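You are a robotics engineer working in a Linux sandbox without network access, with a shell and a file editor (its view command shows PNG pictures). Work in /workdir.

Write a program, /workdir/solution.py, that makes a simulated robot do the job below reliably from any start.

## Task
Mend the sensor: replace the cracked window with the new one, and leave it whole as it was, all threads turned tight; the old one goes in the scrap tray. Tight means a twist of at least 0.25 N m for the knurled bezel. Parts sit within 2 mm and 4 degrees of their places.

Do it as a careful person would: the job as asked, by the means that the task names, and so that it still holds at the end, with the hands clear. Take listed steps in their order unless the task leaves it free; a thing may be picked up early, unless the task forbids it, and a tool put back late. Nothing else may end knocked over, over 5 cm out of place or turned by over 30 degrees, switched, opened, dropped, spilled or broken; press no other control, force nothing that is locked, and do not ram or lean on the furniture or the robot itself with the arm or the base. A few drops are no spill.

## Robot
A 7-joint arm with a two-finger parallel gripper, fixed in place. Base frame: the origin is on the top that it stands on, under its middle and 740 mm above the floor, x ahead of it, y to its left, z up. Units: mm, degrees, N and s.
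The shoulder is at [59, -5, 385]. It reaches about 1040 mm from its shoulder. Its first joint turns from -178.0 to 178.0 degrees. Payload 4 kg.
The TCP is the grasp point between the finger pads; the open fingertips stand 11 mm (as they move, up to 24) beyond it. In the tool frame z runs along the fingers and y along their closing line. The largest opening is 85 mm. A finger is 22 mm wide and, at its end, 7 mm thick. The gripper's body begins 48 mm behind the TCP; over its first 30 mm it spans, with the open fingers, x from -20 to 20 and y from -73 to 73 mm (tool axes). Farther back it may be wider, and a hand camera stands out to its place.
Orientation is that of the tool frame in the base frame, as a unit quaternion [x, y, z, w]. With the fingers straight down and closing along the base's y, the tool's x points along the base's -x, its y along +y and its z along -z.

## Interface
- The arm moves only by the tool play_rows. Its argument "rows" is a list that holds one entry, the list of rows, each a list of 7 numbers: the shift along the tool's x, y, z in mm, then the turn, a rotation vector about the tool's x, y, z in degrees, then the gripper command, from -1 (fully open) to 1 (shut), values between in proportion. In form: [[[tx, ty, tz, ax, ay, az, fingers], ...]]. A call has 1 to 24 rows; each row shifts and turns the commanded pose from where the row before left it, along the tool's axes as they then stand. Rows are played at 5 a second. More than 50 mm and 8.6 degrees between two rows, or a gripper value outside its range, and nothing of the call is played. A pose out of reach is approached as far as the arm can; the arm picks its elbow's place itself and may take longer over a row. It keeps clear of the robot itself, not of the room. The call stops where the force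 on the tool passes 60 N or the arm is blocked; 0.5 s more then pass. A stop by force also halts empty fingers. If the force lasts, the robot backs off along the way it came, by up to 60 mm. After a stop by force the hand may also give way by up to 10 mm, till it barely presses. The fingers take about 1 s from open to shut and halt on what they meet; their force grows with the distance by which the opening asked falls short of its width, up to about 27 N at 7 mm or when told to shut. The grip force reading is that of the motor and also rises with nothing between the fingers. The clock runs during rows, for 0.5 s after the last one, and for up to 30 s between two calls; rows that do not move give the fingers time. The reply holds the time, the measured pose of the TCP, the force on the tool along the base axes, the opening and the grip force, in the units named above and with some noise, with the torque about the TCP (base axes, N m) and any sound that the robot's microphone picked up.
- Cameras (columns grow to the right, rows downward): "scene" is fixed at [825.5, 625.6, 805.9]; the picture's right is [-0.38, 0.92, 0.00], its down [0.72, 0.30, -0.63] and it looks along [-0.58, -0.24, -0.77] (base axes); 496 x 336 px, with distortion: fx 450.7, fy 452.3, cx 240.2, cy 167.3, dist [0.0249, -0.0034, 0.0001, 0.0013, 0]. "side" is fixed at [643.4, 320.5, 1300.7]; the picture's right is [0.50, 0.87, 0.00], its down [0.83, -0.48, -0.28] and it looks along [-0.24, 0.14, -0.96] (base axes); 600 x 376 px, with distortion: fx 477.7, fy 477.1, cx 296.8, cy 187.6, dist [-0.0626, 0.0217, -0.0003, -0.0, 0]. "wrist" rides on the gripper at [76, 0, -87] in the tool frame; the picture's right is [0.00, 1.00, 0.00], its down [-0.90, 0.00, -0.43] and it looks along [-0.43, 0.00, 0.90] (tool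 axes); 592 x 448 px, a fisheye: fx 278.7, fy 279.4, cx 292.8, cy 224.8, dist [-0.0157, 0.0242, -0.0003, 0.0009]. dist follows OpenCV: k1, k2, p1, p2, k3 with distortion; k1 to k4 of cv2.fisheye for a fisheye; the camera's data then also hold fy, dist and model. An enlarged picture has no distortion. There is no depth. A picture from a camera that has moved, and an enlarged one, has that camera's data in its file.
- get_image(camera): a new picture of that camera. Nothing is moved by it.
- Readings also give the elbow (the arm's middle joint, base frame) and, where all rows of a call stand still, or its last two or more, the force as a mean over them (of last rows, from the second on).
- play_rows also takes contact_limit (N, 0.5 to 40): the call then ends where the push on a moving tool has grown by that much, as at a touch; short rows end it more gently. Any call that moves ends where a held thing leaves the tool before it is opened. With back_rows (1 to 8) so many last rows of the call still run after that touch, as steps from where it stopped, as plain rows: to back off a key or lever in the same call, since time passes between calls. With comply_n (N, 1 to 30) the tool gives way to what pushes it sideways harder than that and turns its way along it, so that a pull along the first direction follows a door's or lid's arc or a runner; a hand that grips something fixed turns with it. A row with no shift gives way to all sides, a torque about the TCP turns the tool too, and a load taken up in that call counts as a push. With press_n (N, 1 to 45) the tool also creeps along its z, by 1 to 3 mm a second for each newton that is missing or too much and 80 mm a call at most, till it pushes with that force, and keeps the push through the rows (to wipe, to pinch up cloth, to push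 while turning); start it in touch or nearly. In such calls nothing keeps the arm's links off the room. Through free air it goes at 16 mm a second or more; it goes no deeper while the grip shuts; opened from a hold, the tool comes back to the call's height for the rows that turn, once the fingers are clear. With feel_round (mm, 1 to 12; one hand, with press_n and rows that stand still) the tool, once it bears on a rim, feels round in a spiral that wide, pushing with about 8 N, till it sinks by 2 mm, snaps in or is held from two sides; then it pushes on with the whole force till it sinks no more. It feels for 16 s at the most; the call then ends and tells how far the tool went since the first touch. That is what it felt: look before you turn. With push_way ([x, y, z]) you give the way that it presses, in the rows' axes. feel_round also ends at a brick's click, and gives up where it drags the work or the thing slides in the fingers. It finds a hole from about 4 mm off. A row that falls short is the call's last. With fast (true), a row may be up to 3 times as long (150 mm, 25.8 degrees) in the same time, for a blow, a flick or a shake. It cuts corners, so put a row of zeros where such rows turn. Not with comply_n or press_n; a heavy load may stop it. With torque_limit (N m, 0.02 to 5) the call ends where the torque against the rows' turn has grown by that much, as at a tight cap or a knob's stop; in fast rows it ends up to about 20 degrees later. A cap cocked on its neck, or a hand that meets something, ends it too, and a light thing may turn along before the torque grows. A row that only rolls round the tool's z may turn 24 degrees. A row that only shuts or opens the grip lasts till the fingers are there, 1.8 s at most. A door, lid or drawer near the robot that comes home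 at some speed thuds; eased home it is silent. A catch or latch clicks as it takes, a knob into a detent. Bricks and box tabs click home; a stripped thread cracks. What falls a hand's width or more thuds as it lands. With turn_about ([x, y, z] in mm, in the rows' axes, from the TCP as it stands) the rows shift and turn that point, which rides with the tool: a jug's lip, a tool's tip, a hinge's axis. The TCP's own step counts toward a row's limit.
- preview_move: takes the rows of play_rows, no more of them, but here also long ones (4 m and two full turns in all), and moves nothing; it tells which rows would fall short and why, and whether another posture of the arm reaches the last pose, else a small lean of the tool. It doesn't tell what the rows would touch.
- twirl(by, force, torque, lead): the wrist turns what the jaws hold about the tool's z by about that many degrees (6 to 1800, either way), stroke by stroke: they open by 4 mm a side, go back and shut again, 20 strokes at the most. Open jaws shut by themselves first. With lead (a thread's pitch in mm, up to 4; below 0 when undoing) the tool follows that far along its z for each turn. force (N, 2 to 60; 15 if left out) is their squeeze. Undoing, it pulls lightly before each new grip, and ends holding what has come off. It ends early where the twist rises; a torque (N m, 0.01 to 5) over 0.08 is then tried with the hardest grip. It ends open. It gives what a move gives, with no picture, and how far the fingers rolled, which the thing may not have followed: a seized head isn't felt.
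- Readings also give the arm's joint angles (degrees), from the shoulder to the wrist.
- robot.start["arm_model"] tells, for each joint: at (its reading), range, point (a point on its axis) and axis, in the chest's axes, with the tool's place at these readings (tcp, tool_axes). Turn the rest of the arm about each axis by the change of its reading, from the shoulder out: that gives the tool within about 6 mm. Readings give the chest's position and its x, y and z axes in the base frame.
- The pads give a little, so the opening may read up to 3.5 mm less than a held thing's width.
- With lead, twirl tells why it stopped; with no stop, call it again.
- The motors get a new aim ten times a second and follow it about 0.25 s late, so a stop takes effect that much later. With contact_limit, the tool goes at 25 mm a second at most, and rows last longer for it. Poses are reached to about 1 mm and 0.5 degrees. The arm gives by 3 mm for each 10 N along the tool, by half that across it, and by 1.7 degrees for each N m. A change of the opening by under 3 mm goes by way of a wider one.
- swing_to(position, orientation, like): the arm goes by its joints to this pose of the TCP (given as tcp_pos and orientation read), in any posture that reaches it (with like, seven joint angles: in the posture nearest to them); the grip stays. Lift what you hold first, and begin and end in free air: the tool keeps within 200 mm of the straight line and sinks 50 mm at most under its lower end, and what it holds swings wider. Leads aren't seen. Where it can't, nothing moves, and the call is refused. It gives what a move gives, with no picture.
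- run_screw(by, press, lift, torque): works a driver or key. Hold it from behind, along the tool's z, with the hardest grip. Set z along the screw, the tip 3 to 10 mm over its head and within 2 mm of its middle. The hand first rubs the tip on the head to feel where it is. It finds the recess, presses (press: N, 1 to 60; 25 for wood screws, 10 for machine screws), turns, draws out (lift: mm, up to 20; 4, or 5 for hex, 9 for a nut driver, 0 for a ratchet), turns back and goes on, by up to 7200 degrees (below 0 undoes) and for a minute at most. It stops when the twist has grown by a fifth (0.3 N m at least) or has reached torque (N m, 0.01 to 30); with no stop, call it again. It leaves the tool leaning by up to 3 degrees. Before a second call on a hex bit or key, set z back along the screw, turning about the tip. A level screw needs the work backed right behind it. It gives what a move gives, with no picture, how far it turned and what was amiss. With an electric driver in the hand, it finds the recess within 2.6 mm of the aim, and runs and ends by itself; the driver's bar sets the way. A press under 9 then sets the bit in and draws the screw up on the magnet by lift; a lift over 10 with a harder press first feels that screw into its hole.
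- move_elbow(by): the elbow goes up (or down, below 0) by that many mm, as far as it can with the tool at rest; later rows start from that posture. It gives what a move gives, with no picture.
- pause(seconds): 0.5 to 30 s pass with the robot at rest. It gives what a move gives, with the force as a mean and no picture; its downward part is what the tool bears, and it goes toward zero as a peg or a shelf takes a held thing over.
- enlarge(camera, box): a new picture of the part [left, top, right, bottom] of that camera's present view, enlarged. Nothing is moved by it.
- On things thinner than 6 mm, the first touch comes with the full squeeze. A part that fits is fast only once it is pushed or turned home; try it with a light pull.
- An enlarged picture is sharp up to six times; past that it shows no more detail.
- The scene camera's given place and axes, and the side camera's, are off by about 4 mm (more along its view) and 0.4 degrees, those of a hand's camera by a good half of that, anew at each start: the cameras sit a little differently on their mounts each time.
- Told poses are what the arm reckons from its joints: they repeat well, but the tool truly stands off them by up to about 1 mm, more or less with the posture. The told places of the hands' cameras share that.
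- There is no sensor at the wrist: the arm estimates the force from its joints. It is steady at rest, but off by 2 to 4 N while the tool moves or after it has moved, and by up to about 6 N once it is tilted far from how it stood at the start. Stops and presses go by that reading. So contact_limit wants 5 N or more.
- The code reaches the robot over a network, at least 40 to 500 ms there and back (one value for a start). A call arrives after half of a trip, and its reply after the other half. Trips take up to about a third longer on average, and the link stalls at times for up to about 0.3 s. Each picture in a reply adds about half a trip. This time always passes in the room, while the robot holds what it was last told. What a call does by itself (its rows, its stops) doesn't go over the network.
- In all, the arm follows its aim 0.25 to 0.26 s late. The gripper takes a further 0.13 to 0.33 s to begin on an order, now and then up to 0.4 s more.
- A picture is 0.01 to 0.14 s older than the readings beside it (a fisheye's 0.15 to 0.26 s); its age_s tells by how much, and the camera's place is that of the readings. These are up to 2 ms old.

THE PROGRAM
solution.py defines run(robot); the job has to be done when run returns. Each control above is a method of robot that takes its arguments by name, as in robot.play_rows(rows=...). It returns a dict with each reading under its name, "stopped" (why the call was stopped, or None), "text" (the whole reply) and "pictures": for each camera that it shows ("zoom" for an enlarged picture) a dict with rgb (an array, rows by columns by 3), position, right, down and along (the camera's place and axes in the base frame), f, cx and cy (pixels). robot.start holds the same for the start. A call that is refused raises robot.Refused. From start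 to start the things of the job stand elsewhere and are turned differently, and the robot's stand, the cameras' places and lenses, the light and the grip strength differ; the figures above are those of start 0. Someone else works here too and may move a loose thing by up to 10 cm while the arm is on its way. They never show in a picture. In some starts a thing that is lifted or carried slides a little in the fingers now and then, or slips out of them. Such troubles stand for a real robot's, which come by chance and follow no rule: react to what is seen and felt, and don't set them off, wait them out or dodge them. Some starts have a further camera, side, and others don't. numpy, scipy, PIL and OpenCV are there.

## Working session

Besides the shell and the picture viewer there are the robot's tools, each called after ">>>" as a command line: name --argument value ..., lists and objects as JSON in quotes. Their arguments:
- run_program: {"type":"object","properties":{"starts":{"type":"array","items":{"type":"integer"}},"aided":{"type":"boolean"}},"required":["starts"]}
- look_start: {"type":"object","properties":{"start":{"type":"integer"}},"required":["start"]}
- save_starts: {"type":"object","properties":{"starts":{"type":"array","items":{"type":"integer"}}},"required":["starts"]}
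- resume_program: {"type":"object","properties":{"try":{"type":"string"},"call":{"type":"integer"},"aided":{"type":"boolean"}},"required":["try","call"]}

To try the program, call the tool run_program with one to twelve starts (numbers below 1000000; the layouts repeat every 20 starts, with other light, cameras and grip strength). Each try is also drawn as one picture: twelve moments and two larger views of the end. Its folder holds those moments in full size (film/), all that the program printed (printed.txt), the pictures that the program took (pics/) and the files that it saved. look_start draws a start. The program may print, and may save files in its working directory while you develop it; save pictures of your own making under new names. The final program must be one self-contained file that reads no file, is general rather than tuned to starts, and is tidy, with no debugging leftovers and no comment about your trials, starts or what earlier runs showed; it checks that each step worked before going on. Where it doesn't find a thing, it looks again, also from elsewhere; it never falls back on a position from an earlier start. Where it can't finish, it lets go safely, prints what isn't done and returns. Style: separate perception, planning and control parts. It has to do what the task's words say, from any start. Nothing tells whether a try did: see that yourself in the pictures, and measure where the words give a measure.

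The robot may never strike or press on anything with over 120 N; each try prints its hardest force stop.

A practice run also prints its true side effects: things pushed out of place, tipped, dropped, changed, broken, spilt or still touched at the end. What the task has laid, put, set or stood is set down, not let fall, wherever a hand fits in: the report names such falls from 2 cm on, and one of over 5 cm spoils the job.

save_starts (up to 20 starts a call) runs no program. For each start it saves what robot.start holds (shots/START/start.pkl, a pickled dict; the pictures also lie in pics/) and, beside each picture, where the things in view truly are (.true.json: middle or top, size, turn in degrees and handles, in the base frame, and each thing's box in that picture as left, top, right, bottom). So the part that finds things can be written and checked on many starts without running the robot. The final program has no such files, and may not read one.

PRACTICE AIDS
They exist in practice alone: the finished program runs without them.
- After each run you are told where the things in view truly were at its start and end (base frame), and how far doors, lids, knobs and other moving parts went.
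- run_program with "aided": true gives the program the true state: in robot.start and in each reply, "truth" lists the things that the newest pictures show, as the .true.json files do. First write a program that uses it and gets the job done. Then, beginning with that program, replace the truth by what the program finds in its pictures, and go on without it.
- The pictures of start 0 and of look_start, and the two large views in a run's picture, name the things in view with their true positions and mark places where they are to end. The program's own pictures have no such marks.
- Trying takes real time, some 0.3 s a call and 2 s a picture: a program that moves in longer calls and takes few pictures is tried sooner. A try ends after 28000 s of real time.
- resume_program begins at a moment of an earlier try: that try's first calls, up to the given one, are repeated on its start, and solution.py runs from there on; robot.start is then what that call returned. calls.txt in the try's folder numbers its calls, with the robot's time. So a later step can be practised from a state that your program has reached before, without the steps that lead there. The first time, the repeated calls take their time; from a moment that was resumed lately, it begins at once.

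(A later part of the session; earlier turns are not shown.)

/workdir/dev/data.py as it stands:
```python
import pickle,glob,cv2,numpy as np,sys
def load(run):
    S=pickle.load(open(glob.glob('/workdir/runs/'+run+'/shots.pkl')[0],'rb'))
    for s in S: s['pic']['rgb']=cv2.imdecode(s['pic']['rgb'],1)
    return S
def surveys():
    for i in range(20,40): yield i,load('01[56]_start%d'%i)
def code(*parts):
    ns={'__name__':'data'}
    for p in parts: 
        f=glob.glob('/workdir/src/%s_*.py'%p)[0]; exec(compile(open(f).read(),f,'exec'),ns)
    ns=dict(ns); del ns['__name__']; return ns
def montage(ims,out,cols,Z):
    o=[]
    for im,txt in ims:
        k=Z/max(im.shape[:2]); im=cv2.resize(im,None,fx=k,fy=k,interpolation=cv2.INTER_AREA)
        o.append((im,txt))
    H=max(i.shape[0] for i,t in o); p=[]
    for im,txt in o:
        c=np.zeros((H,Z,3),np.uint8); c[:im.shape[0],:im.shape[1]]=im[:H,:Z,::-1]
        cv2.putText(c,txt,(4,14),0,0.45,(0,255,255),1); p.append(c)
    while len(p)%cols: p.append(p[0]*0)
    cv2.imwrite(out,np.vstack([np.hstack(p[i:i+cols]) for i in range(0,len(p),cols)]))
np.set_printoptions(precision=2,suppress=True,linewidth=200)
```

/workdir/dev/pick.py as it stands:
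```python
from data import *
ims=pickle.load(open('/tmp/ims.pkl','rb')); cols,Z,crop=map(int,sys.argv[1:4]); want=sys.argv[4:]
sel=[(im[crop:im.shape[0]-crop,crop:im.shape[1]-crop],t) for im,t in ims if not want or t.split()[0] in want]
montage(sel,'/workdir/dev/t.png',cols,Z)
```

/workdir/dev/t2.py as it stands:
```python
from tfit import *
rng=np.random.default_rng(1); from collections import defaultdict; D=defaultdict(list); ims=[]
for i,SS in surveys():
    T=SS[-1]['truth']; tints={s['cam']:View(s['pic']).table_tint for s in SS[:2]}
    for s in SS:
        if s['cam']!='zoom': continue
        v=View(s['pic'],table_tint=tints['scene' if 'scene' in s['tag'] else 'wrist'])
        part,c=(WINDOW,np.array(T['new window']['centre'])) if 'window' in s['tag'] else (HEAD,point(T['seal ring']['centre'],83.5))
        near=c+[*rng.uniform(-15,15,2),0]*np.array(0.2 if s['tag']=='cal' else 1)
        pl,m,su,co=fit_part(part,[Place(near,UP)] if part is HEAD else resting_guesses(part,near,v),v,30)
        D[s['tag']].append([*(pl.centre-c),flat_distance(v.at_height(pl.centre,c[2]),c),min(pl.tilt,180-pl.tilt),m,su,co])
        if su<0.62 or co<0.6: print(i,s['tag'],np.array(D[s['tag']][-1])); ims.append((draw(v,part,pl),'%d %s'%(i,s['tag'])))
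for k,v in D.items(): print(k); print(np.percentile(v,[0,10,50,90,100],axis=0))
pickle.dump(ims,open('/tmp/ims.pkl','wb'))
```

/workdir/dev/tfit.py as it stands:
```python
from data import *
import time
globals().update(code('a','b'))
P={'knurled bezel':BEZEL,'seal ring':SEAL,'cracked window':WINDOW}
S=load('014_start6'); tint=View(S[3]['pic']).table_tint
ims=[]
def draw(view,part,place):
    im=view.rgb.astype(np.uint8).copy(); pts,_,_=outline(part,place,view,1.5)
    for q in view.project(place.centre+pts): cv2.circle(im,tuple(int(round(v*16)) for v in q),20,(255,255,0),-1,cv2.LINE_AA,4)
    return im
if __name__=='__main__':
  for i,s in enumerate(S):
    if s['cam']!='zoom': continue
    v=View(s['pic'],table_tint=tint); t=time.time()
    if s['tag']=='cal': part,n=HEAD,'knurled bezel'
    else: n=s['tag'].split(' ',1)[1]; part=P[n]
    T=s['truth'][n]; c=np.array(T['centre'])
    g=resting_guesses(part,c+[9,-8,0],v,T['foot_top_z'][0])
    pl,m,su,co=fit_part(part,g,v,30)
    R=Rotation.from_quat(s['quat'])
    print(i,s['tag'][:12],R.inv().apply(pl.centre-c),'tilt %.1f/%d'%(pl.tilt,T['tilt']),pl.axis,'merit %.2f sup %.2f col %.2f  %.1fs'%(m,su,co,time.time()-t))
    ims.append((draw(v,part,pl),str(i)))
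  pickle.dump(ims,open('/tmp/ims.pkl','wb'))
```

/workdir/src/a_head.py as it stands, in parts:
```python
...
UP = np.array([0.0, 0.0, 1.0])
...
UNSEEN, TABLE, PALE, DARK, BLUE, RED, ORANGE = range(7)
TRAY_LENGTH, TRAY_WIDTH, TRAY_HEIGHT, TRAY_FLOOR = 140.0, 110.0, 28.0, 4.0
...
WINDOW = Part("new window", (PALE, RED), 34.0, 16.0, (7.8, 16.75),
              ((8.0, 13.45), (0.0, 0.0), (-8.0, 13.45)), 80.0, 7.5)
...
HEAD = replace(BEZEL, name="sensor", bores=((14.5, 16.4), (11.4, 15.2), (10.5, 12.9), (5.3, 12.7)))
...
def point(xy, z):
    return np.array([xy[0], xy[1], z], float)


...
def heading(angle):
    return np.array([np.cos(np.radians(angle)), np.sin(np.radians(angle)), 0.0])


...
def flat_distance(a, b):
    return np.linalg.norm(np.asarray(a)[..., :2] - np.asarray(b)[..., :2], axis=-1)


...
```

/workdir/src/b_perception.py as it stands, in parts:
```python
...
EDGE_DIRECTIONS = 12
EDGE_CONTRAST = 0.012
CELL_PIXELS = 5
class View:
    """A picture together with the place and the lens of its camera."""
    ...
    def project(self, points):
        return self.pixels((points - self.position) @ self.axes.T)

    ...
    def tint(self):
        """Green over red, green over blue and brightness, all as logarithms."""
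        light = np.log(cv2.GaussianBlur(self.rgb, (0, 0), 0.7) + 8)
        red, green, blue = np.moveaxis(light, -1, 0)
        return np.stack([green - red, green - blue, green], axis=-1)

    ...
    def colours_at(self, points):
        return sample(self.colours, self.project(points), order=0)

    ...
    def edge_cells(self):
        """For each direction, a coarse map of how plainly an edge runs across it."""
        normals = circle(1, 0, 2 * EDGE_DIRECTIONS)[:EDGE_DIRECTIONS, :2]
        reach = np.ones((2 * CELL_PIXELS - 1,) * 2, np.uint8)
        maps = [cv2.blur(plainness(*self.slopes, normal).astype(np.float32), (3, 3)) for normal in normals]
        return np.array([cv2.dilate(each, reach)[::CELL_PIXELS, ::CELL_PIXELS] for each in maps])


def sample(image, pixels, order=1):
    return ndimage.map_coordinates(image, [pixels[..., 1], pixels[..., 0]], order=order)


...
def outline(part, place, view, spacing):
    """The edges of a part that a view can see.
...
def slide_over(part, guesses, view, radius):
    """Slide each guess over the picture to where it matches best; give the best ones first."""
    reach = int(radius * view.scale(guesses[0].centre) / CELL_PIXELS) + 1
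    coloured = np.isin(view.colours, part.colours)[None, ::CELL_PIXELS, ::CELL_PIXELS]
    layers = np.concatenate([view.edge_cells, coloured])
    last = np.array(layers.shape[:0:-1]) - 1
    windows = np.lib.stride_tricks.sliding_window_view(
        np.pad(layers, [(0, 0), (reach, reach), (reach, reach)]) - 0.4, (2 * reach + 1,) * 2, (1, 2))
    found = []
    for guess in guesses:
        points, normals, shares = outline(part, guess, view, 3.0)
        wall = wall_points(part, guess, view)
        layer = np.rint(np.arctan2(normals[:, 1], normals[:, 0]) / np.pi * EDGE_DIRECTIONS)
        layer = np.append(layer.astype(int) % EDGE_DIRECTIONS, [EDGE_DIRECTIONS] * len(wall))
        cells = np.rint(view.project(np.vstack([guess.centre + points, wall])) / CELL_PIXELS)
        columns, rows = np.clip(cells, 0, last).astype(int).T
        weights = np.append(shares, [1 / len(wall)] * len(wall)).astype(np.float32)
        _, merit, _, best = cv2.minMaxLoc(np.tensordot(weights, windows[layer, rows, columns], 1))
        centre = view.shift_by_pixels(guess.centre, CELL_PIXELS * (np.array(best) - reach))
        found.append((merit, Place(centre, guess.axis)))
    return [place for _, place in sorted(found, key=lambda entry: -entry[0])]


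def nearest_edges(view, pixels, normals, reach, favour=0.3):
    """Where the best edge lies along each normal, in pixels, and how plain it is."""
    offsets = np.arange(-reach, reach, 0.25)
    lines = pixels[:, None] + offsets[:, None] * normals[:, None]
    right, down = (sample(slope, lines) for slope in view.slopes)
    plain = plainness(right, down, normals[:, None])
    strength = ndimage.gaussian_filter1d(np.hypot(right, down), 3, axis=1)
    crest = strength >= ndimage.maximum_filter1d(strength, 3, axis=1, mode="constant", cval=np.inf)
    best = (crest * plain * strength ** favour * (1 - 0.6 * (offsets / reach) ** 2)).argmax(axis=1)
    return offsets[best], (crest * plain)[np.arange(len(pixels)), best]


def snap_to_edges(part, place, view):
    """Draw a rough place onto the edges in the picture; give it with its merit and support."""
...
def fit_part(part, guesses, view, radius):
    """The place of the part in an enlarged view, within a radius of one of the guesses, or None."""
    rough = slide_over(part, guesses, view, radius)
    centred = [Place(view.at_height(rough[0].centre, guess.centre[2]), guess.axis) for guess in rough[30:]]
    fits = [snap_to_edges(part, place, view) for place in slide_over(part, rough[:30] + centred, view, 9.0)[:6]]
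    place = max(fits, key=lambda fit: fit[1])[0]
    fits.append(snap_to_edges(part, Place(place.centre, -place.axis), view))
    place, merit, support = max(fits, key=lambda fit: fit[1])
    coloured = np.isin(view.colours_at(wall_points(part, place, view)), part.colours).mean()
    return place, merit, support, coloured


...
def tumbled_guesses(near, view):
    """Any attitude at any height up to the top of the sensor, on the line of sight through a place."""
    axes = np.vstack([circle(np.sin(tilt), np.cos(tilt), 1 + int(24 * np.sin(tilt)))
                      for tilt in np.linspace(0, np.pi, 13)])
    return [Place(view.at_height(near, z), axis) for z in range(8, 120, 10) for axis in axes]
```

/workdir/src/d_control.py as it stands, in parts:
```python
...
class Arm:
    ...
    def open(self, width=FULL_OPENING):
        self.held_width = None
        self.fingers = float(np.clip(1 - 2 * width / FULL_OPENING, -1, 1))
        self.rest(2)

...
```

```bash
cd /workdir/dev && python3 pick.py 4 400 0 26 28 35 && cat > t1.py <<'EOF'
from tfit import *
for i in (36,62):
    s=S[i]; R=Rotation.from_quat(s['quat']); v=View(s['pic'],R.apply([-0.5,0.4,2.6]),table_tint=tint); nm=s['tag'].split(' ',1)[1]; part=P[nm]; c=np.array(s['truth'][nm]['centre'])
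    g=slide_over(part,tumbled_guesses(c,v),v,9)
    for k,p in enumerate(g):
        if k<5 or (k<400 and abs(p.axis[2])>0.99):
            pts,n,sh=outline(part,p,v,3.0); cell=np.rint(v.project(p.centre+pts)/5).astype(int); L=np.rint(np.arctan2(n[:,1],n[:,0])/np.pi*12).astype(int)%12
            r=v.edge_cells[L,cell[:,1],cell[:,0]]
            print(i,k,p.centre-c,round(p.tilt),'len %.2f sup %.2f'%(sh.sum(),sh@r/sh.sum()))
EOF
python3 t1.py
```

```text
36 0 [-0.3  -0.71  2.  ] 150 len 3.10 sup 0.87
36 1 [ 0.66 -1.18  2.  ] 150 len 3.10 sup 0.86
36 2 [-1.37 -5.66 12.  ] 165 len 3.01 sup 0.87
36 3 [-0.9  -4.69 12.  ] 150 len 3.10 sup 0.87
36 4 [ 0.66 -1.18  2.  ] 165 len 3.14 sup 0.84
36 8 [ 0.17 -2.21  2.  ] 0 len 2.36 sup 0.97
36 9 [-1.37 -5.66 12.  ] 180 len 3.16 sup 0.83
36 10 [ 0.66 -1.18  2.  ] 180 len 3.15 sup 0.82
36 25 [-1.37 -5.66 12.  ] 0 len 2.36 sup 0.90
36 117 [-3.33 -7.77 22.  ] 180 len 3.16 sup 0.71
36 200 [-2.88 -6.85 22.  ] 0 len 2.36 sup 0.63
36 342 [ -5.23 -10.04  32.  ] 180 len 3.16 sup 0.56
62 0 [ 0.99 -3.56  0.  ] 30 len 2.25 sup 0.87
62 1 [ 1.27 -1.96  0.  ] 15 len 2.18 sup 0.88
62 2 [ 0.36 -2.57  0.  ] 165 len 2.25 sup 0.86
62 3 [ 1.27 -1.96  0.  ] 15 len 2.25 sup 0.87
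62 4 [ 0.99 -3.56  0.  ] 150 len 2.25 sup 0.87
62 9 [ 0.63 -0.98  0.  ] 180 len 2.31 sup 0.87
62 11 [ 0.63 -0.98  0.  ] 0 len 2.31 sup 0.86
62 21 [-1.84  3.48 10.  ] 0 len 2.31 sup 0.85
62 22 [-1.84  3.48 10.  ] 180 len 2.31 sup 0.84
62 159 [-3.44  8.37 20.  ] 180 len 2.32 sup 0.74
62 160 [-3.44  8.37 20.  ] 0 len 2.32 sup 0.74
62 362 [-5.82 12.57 30.  ] 180 len 2.32 sup 0.66
62 365 [-5.82 12.57 30.  ] 0 len 2.32 sup 0.66
```

View /workdir/dev/t.png

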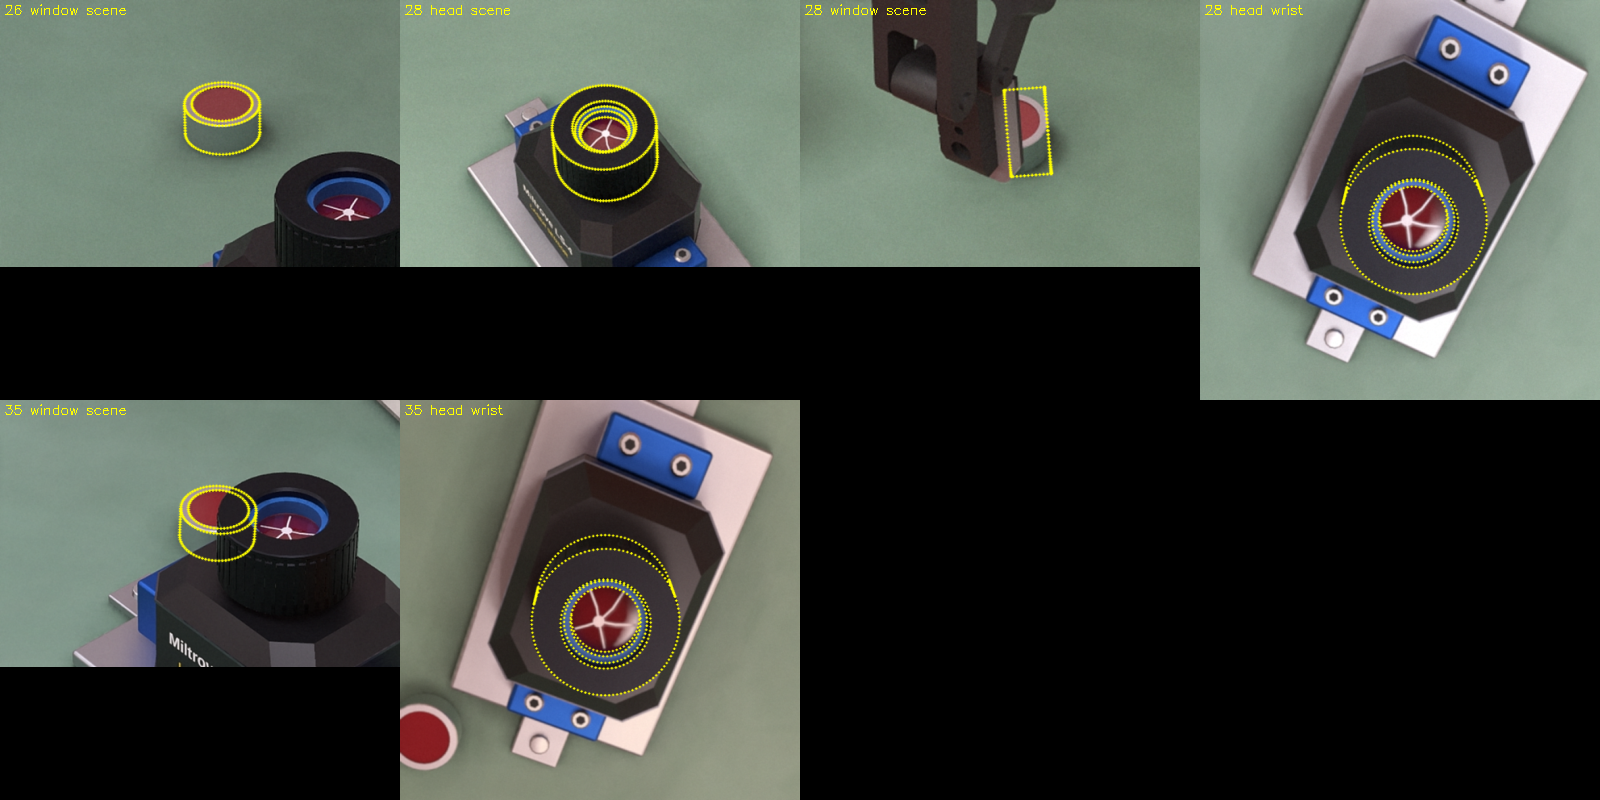

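```bash
cd /workdir && python3 - <<'EOF'
f='src/b_perception.py'; s=open(f).read()
s=s.replace("weights = np.append(shares, [1 / len(wall)] * len(wall))","weights = np.append(2.5 * shares / shares.sum(), [1 / len(wall)] * len(wall))")
s=s.replace("(reach, reach)]) - 0.4, (2","(reach, reach)]), (2")
s=s.replace("    fits = [snap_to_edges(part, place, view) for place in slide_over(part, rough[:30] + centred, view, 9.0)[:6]]",
"    likely = slide_over(part, rough[:30] + centred, view, 9.0)[:6 + len(guesses) // 100]\n    fits = [snap_to_edges(part, place, view) for place in likely]")
s=s.replace("""    right, down = (sample(slope, lines) for slope in view.slopes)
""","""    aside = 3 * normals[:, None, ::-1] * [1, -1]
    right, down = (sample(slope, np.array([lines - aside, lines, lines + aside])).mean(axis=0)
                   for slope in view.slopes)
""")
s=s.replace("EDGE_CONTRAST = 0.012","EDGE_CONTRAST = 0.008")
open(f,'w').write(s)
EOF
cd dev; (python3 bench.py rest; python3 bench.py wrong; python3 t2.py | tail -30 | awk 'NR%6==1||NR%6==2||NR%6==3') & python3 bench.py tumble > /tmp/o; wait; cat /tmp/o
```

```text
74 look cracked window [ 0.82 -0.36 -3.21] 0.8 0.72 0.70 0.81
rest 1 of 58 min [0.64 0.66 0.67] time each 0.7
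7 cal seal ring [-0.8  -3.76 -6.61] 0.45 0.49 0.31
9 cal seal ring [ 0.65 -0.57 -1.95] 0.49 0.51 0.33
34 pre seal ring bezel [14.22  7.32  4.56] 0.30 0.40 0.47
34 pre seal ring new window [ 8.97  3.14 -0.48] 0.47 0.51 0.50
59 pre cracked window bezel [10.78  3.54  7.94] 0.31 0.40 0.47
60 held cracked window bezel [-9.17  5.21 17.68] 0.09 0.38 0.31
head scene
[[ -9.22  -8.55 -14.53   0.27   0.17   0.95   0.61   0.83]
 [ -4.85  -4.82  -8.75   1.88   0.34   1.06   0.65   0.83]
window scene
[[ -91.24  -18.03 -118.85    0.7     0.28    0.12    0.37    0.47]
 [ -15.59   -6.5   -15.12    3.91    0.85    0.61    0.58    0.58]
head wrist
[[-3.82 -3.81 -4.28  0.31  1.09  0.87  0.55  1.  ]
 [-3.09 -1.97 -3.04  1.06  1.1   0.94  0.57  1.  ]
window wrist
[[ -4.71  -5.19 -11.22   0.56   0.61   1.12   0.71   0.72]
 [ -2.38  -2.58  -6.74   0.78   0.79   1.3    0.76   0.78]
cal
[[-3.82 -4.46 -4.05  0.17  0.04  1.57  0.78  0.78]
 [-1.99 -2.25 -1.74  0.83  0.14  1.67  0.81  0.83]
10 held knurled bezel [ -96.53   50.24 -109.57] 93.1 0.30 0.44 0.97
tumble 1 of 31 min [0.3  0.44 0.67] time each 6.6
```

```bash
cd /workdir && sed -i 's/range(8, 120, 10)/range(8, 130, 10)/' src/b_perception.py && cat >> src/b_perception.py <<'EOF'
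def crack_test(place, view):
    """True if the upturned glass of a window shows cracks, False if it is clear, None if it glares."""
    step = 0.15
    across = np.mgrid[-11.5:11.5:step, -11.5:11.5:step].T
    glass = view.project(place.centre + WINDOW.height / 2 * UP + across @ np.eye(2, 3))
    within = np.linalg.norm(across, axis=-1) < 11.5
    green = sample(view.tint[..., 2], glass)
    lines = ndimage.white_tophat(green, size=int(1.8 / step)) > 0.25
    if lines[within].sum() * step ** 2 > 5.0:
        return True
    return False if (sample(view.colours, glass, order=0)[within] == RED).mean() > 0.4 else None


# ---------------------------------------------------------------------------
# Perception: the table top as wide pictures show it
# ---------------------------------------------------------------------------

MAP_STEP = 4.0
MAP_CORNER = np.array([-500.0, -1100.0])
MAP = np.moveaxis(np.mgrid[0:400, 0:550], 0, -1) * MAP_STEP @ np.eye(2, 3) + point(MAP_CORNER, 0)


def ring_share(mask, inner, outer):
    """For each map cell, the share of a ring round it that the mask covers."""
    reach = int(outer / MAP_STEP)
    distance = np.hypot(*np.mgrid[-reach:reach + 1, -reach:reach + 1]) * MAP_STEP
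    ring = (distance >= inner) & (distance <= outer)
    return cv2.filter2D(mask.astype(np.float32), -1, ring / ring.sum())


def likely_places(part, view):
    """Places at which the colours of a wide view suggest the part, each with a score."""
    radius = part.width / 2
    if part is HEAD:
        height = part.seat + part.height / 2
        marks = [((DARK,), 19, 28, 0.7), ((RED, PALE, BLUE), 0, 13, 0.5), ((BLUE,), 10, 16, 0.3),
                 ((BLUE,), 35, 110, 2.0), ((TABLE,), 90, 130, 0.5), ((TABLE,), 0, 26, -1.0)]
    else:
        height = part.height
        marks = [(part.colours, 0.5 * radius, radius, 1.0), ((TABLE,), radius + 14, radius + 30, 0.5),
                 (part.colours, radius + 14, radius + 30, -1.0)]
        if RED in part.colours:
            marks += [((RED,), 0, 10, 0.4), ((RED,), 20, 40, -1.0)]
    colours = view.colours_at(MAP + height * UP)
    score = sum(weight * ring_share(np.isin(colours, kinds), inner, outer)
                for kinds, inner, outer, weight in marks)
    peaks = (score == ndimage.maximum_filter(score, 15)) & (score > 0.45)
    return list(zip(score[peaks], MAP[peaks] + height * UP))


@dataclass(frozen=True, eq=False)
class Tray:
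    centre: np.ndarray
    yaw: float

    def margin(self, points):
        """How far these points lie inside its outline."""
        offsets = points - self.centre
        return np.minimum(TRAY_LENGTH / 2 - np.abs(offsets @ heading(self.yaw)),
                          TRAY_WIDTH / 2 - np.abs(offsets @ heading(self.yaw + 90)))


def find_tray(view):
    """The orange scrap tray in a wide view and the share of it that shows, or None."""
    colours = view.colours_at(MAP + TRAY_HEIGHT * UP)
    orange, table = (colours == ORANGE), (colours == TABLE)
    nearby = np.moveaxis(np.mgrid[-28:29, -28:29], 0, -1) * MAP_STEP @ np.eye(2, 3)
    fits = []
    for yaw in range(0, 180, 6):
        margin = Tray(np.zeros(3), yaw).margin(nearby)
        inside, around = 1.0 * (margin > 0), 0.5 * ((margin <= 0) & (margin > -16))
        score = (cv2.filter2D(orange.astype(np.float32), -1, inside - around)
                 - cv2.filter2D(table.astype(np.float32), -1, 2 * inside - around))
        fits.append((score.max(), Tray(MAP.reshape(-1, 3)[score.argmax()], yaw)))
    tray = max(fits, key=lambda fit: fit[0])[1]
    inside = tray.margin(MAP) > 0
    shown = orange[inside].mean()
    return (tray, shown) if shown > 0.4 and table[inside].mean() < 0.08 else None


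def height_limits(views):
    """For each map cell, how high things there can be at most.

    A point behind which a camera sees the table top is free, and so is all
    that lies over it.
    """
    tops = np.full(MAP.shape[:2], 280.0)
    unknown = np.ones(tops.shape, bool)
    for z in (0, 10, 20, 30, 45, 60, 80, 100, 125, 150, 180, 210, 240):
        free = np.zeros_like(unknown)
        free[unknown] = np.any([view.colours_at(MAP[unknown] + z * UP) == TABLE for view in views], axis=0)
        free = ndimage.binary_opening(free | ~unknown, np.ones((3, 3))) & unknown
        tops[free] = z
        unknown &= ~free
    return tops


EOF
cd dev && cat > t3.py <<'EOF'
from tfit import *
from collections import defaultdict,Counter
D=defaultdict(Counter); E=defaultdict(list); ims=[]; SC=defaultdict(list); t0=time.time()
for i,SS in surveys():
    T=SS[-1]['truth']; views=[]
    for s in SS:
        if s['cam']=='zoom': continue
        v=View(s['pic']); key=s['tag']+' '+s['cam']
        if s['tag']=='survey': views.append(v)
        for part,c in ((HEAD,T['seal ring']['centre']),(WINDOW,T['new window']['centre'])):
            L=sorted(likely_places(part,v),key=lambda e:-e[0]); r=[k for k,(sc,p) in enumerate(L) if flat_distance(p,c)<25]
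            D[part.name+' '+key][r[0] if r else -1]+=1
            if r: SC[part.name+' true'].append(L[r[0]][0])
            SC[part.name+' false'].append(max([sc for k,(sc,p) in enumerate(L) if k not in r]+[0]))
        t=find_tray(v); tt=T['scrap tray']
        E[key].append([flat_distance(t[0].centre,tt['centre']),abs((t[0].yaw-tt['yaw']+90)%180-90),100*t[1]] if t else [-1,-1,0])
    H=height_limits(views); im=cv2.applyColorMap((np.sqrt(H/280)*255).astype(np.uint8),cv2.COLORMAP_JET)[100:380,210:530,::-1]
    pal=np.array([[255,0,255],[0,160,0],[230,230,230],[30,30,30],[0,80,255],[220,0,0],[255,160,0]],np.uint8)
    ims+= [(im,'%d'%i),(pal[views[0].colours],'%d'%i),(pal[views[-1].colours],'%d'%i)]
for k,v in D.items(): print(k,dict(v))
for k,v in SC.items(): print(k,np.percentile(v,[0,10,50,90,100]))
for k,v in E.items(): print(k); print(np.array(v).T.round().astype(int))
print(time.time()-t0)
pickle.dump(ims,open('/tmp/ims.pkl','wb'))
EOF
python3 t3.py; python3 pick.py 6 320 0 20 23 27 30 32 35
```

```text
sensor start scene {1: 17, 2: 2, -1: 1}
new window start scene {0: 20}
sensor start wrist {-1: 1, 0: 14, 3: 1, 1: 4}
new window start wrist {0: 19, 4: 1}
sensor start side {0: 18, 1: 2}
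new window start side {0: 20}
sensor survey scene {1: 16, 0: 1, 2: 2, -1: 1}
new window survey scene {0: 19, 15: 1}
sensor survey side {0: 14, -1: 1, 1: 4, 8: 1}
new window survey side {21: 1, 0: 16, 55: 1, -1: 2}
sensor survey wrist {0: 60}
new window survey wrist {0: 59, -1: 1}
sensor true [1.08 1.3  1.5  1.66 1.77]
sensor false [1.03 1.18 1.27 1.64 1.71]
new window true [0.51 1.56 1.88 1.9  1.9 ]
new window false [0.91 0.99 1.04 1.12 1.46]
start scene
[[ 3  7 11 19  4  3  3  4  3  9  4 12 14 14  4  5  9 10 10 13]
 [ 1  0  2  1  3  5  4  1  2  0  2  1  0  3  2  1  4  1  2  5]
 [97 98 98 97 96 97 98 98 98 97 98 94 97 98 98 99 97 97 94 97]]
start wrist
[[ 1  7 11  5  7  5 24  8 -1 -1 -1  8  9 19  8  3  4  5  2  6]
 [ 1  0  2  1  3  1 88  1 -1 -1 -1  1  0  3  2  1  2  1  2  5]
 [94 97 87 93 92 95 50 98  0  0  0 94 96 54 79 96 96 53 95 93]]
start side
[[ 7  1  4  6 11  6  3  1  3  3  9  5  4  5  5  4  4  6  4  8]
 [ 1  0  2  1  3  5  2  1  2  0  2  1  0  3  2  1  2  1  2  5]
 [90 95 97 98 98 96 97 96 98 97 98 92 97 97 98 94 95 95 96 74]]
survey scene
[[ 1  7 11 19  4  3  3  4  3  9  4 12 14 14  4  5  9 10 10 13]
 [ 1  0  2  1  3  5  4  1  2  0  2  1  0  3  2  1  4  1  2  5]
 [97 98 98 97 96 98 98 98 98 97 98 94 97 97 98 99 97 98 94 97]]
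survey side
[[ 5  1  4  6 11  6  3  1  3  3  9  5  4  5  5  3  4  6  4  4]
 [ 1  0  2  1  3  5  2  1  2  0  2  1  0  3  2  1  2  1  2  1]
 [98 95 97 98 98 96 97 96 98 97 98 93 98 97 97 76 95 94 96 99]]
survey wrist
[[ 6  3  5  7  8  8  7  4  7 15  8  5  4  4  4 13  7  5  5  1 17 12  4  8  5  5  9  3  3  3 -1  6  6  9  4  9  3  4  3 -1  4 12  8  2 16  4  4  3  6  0  6 10  6  4 -1  2  7  4  0  6]
 [ 1  1  1  0  0  0  2  2  2  1  1  1  3  3  3  7  7  5  2  2  2  1  1  1  4  2  2  0  0  0 -1  2  2  1  1  1  0  0  0 -1  3  3  4  2  2  1  1  1  2  2  4  1  1  1 -1  2  2  1  1  1]
 [87 91 87 87 95 85 41 95 89 91 89 94 48 94 68 89 88 91 79 96 76 53 94 88 74 94 84 70 97 93  0 95 89 71 95 88 85 95 87  0 95 89 84 92 75 81 97 93 67 96 89 97 87 98  0 97 92 85 93 88]]
204.33135557174683
```

View /workdir/dev/t.png

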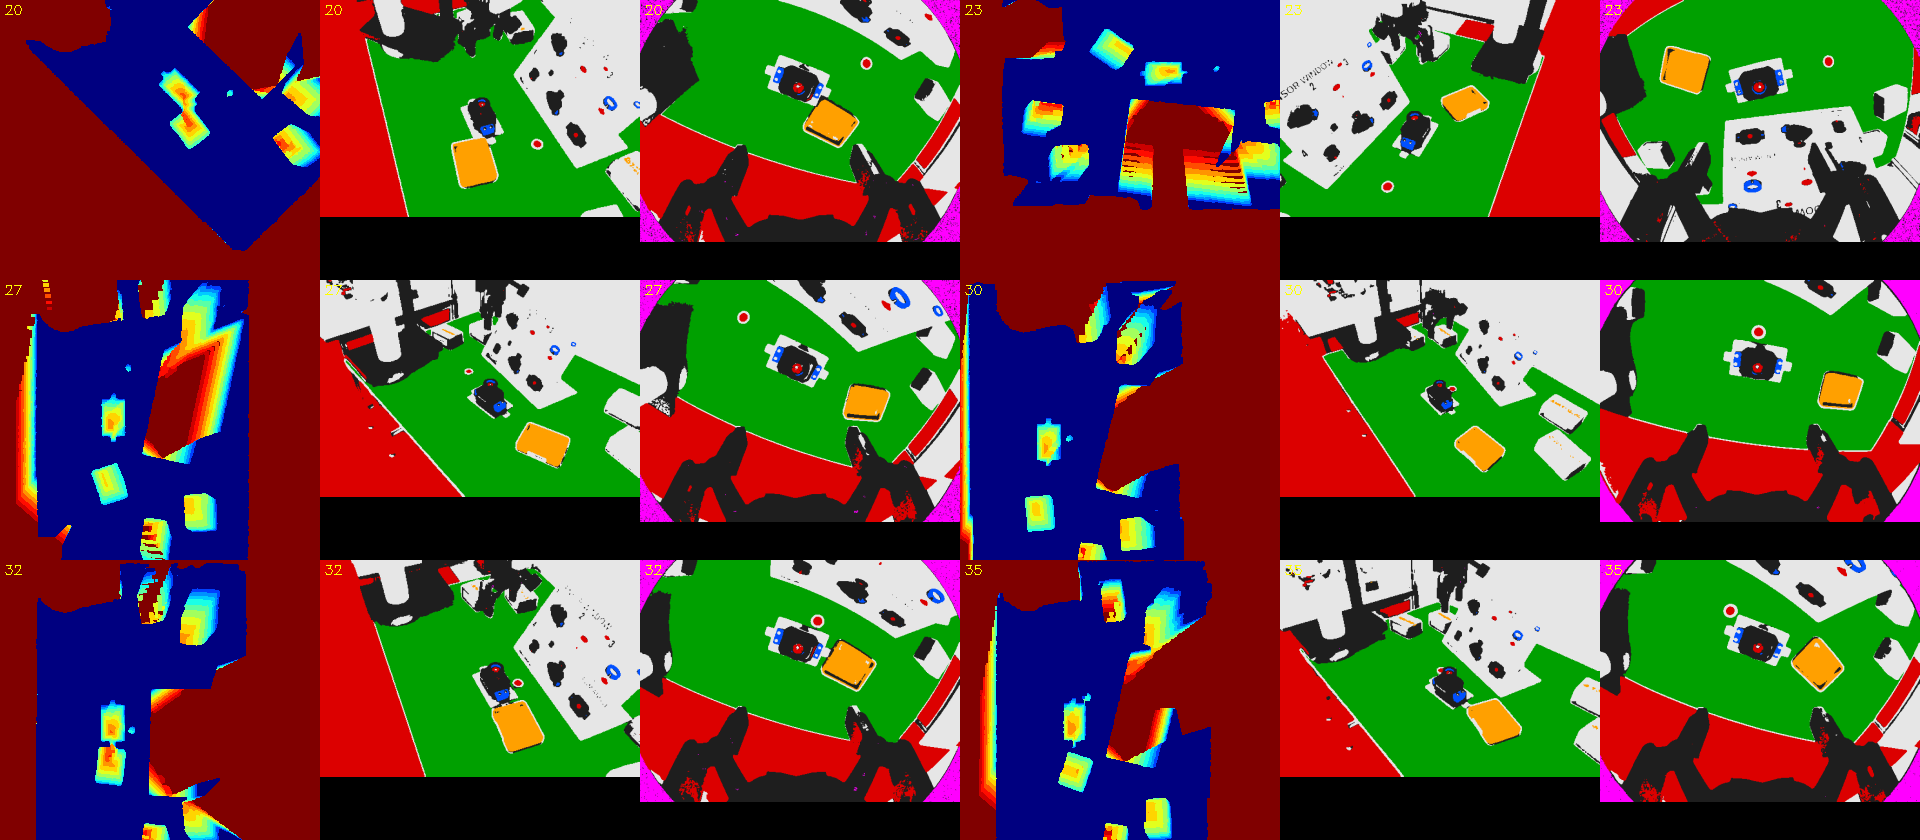

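```bash
cd /workdir && grep -n "def screw" -A32 dev/aided.py | cut -c1-200 | head -50; tail -22 runs/013_start6/printed.txt | cut -c1-210; grep -h -i -o "sound[^']*\|heard[^']*\|microphone[^']*" runs/*/printed.txt | sort | uniq -c | head
```

```text
  File "solution.py", line 82, in run
    try: job(h)
         ~~~^^^
  File "solution.py", line 139, in job
    shift('cracked window',h.truth['scrap tray inside']['top'][:2],4)
    ~~~~~^^^^^^^^^^^^^^^^^^^^^^^^^^^^^^^^^^^^^^^^^^^^^^^^^^^^^^^^^^^^
  File "solution.py", line 118, in shift
    put(n,xy,foot,roll,exact); return
    ~~~^^^^^^^^^^^^^^^^^^^^^^
  File "solution.py", line 109, in put
    h.zoom('held '+n,h.p+h.R.apply([0,0,reach(n)-H]),42)
    ~~~~~~^^^^^^^^^^^^^^^^^^^^^^^^^^^^^^^^^^^^^^^^^^^^^^
  File "solution.py", line 77, in zoom
    r=s.r.enlarge(camera='wrist',box=[max(0,int(u-half)),max(0,int(v-half)),min(592,int(u+half)),min(448,int(v+half))]); s.note(r)
           ~~~~~~~~~~~~^^
Refused: 579 is not a number from 0 to 448
```

```bash
cd /workdir && tail -24 dev/aided.py | cut -c1-220; tail -14 runs/013_start1/printed.txt | cut -c1-230; grep -n "mean force\|sound" dev/base.py | head -3; python3 -c "
import pickle; s=pickle.load(open('shots/0/start.pkl','rb')); print(s.keys()); print(s['arm_model']['point'])"
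```

```text
    for q in spots:
        if np.linalg.norm(q-h.truth['new window']['centre'][:2])>85 and np.linalg.norm(q-h.truth['scrap tray inside']['top'][:2])>135 and all(np.linalg.norm(q-f)>90 for f in free): free.append(q)
    shift(B,free[0],0,held=True)
    shift('seal ring',free[1],0)
    h.pic('mid','scene')
    shift('cracked window',h.truth['scrap tray inside']['top'][:2],4)
    go(at(h.p,135)); go(at(S,135)); h.zoom('empty',at(S,78),45)
    if lean_for(at(h.truth['new window']['centre'],30))>0: print('far window'); return
    shift('new window',S,72,exact=True)
    shift('seal ring',S,82,exact=True)
    for k in range(3):
        try:
            take(B); h.move(at(h.p,104+reach(B)),step=15); h.move(at(S,104+reach(B)),orient(S,30),step=20); h.exact(h.p,h.R)
            h.zoom('held '+B,h.p+h.R.apply([0,0,reach(B)-29]),42); h.log('carried',B)
            h.move(h.p-UP*36,step=1.5,contact_limit=6); h.log('touch',B); break
        except Lost:
            h.log('lost',B); h.last=h.r.pause(seconds=2); h.grip(85); h.move(at(h.p,180)); h.pic('lost'); h.pic('lost','scene'); h.log('after loss',B)
    for k in range(6):
        if k: h.grip(68); h.roll(240,ang=22); h.grip(0)
        st=h.roll(-240,-1.0,torque_limit=0.3); h.log('do',B)
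        if st: break
    for lim in (0.35,0.45,0.6,0.8):
        h.grip(68); go(at(S,h.p[2]),-90); h.grip(0); h.roll(-48,ang=2,torque_limit=lim); h.log('lim %g'%lim,B)
    h.grip(80); h.move(h.p+UP*45); h.zoom('end',at(S,94),42); h.log('end',*PART)
  File "solution.py", line 118, in shift
    put(n,xy,foot,roll,exact); return
    ~~~^^^^^^^^^^^^^^^^^^^^^^
  File "solution.py", line 109, in put
    h.zoom('held '+n,h.p+h.R.apply([0,0,reach(n)-H]),42)
    ~~~~~~^^^^^^^^^^^^^^^^^^^^^^^^^^^^^^^^^^^^^^^^^^^^^^
  File "solution.py", line 77, in zoom
    r=s.r.enlarge(camera='wrist',box=[max(0,int(u-half)),max(0,int(v-half)),min(592,int(u+half)),min(448,int(v+half))]); s.note(r)
           ~~~~~~~~~~~~^^
Refused: 601 is not a number from 0 to 448
52:    print(tag,'t',r['t'],'p',r['tcp_pos'],'yaw %.1f tilt %.1f'%(np.degrees(np.arctan2(x[1],x[0])),np.degrees(np.arccos(-z[2]))),'F',r.get('mean force',r['ft_force']),'T',r['torque'],'w',r['grip_width'],r['gripper_force'],'j7',r['joint angles'][6],ex,tr)
dict_keys(['stopped', 'text', 't', 'tcp_pos', 'orientation', 'ft_force', 'torque', 'grip_width', 'gripper_force', 'joint angles', 'elbow', 'chest position', 'chest axes', 'pictures', 'arm_model'])
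[[60.0, 0.0, -128.3], [58.6, -5.2, 0.0], [125.9, -30.7, 197.8], [191.9, -44.7, 397.2], [342.8, 74.2, 315.9], [420.9, 132.0, 273.8], [420.9, 132.1, 106.4]]
```

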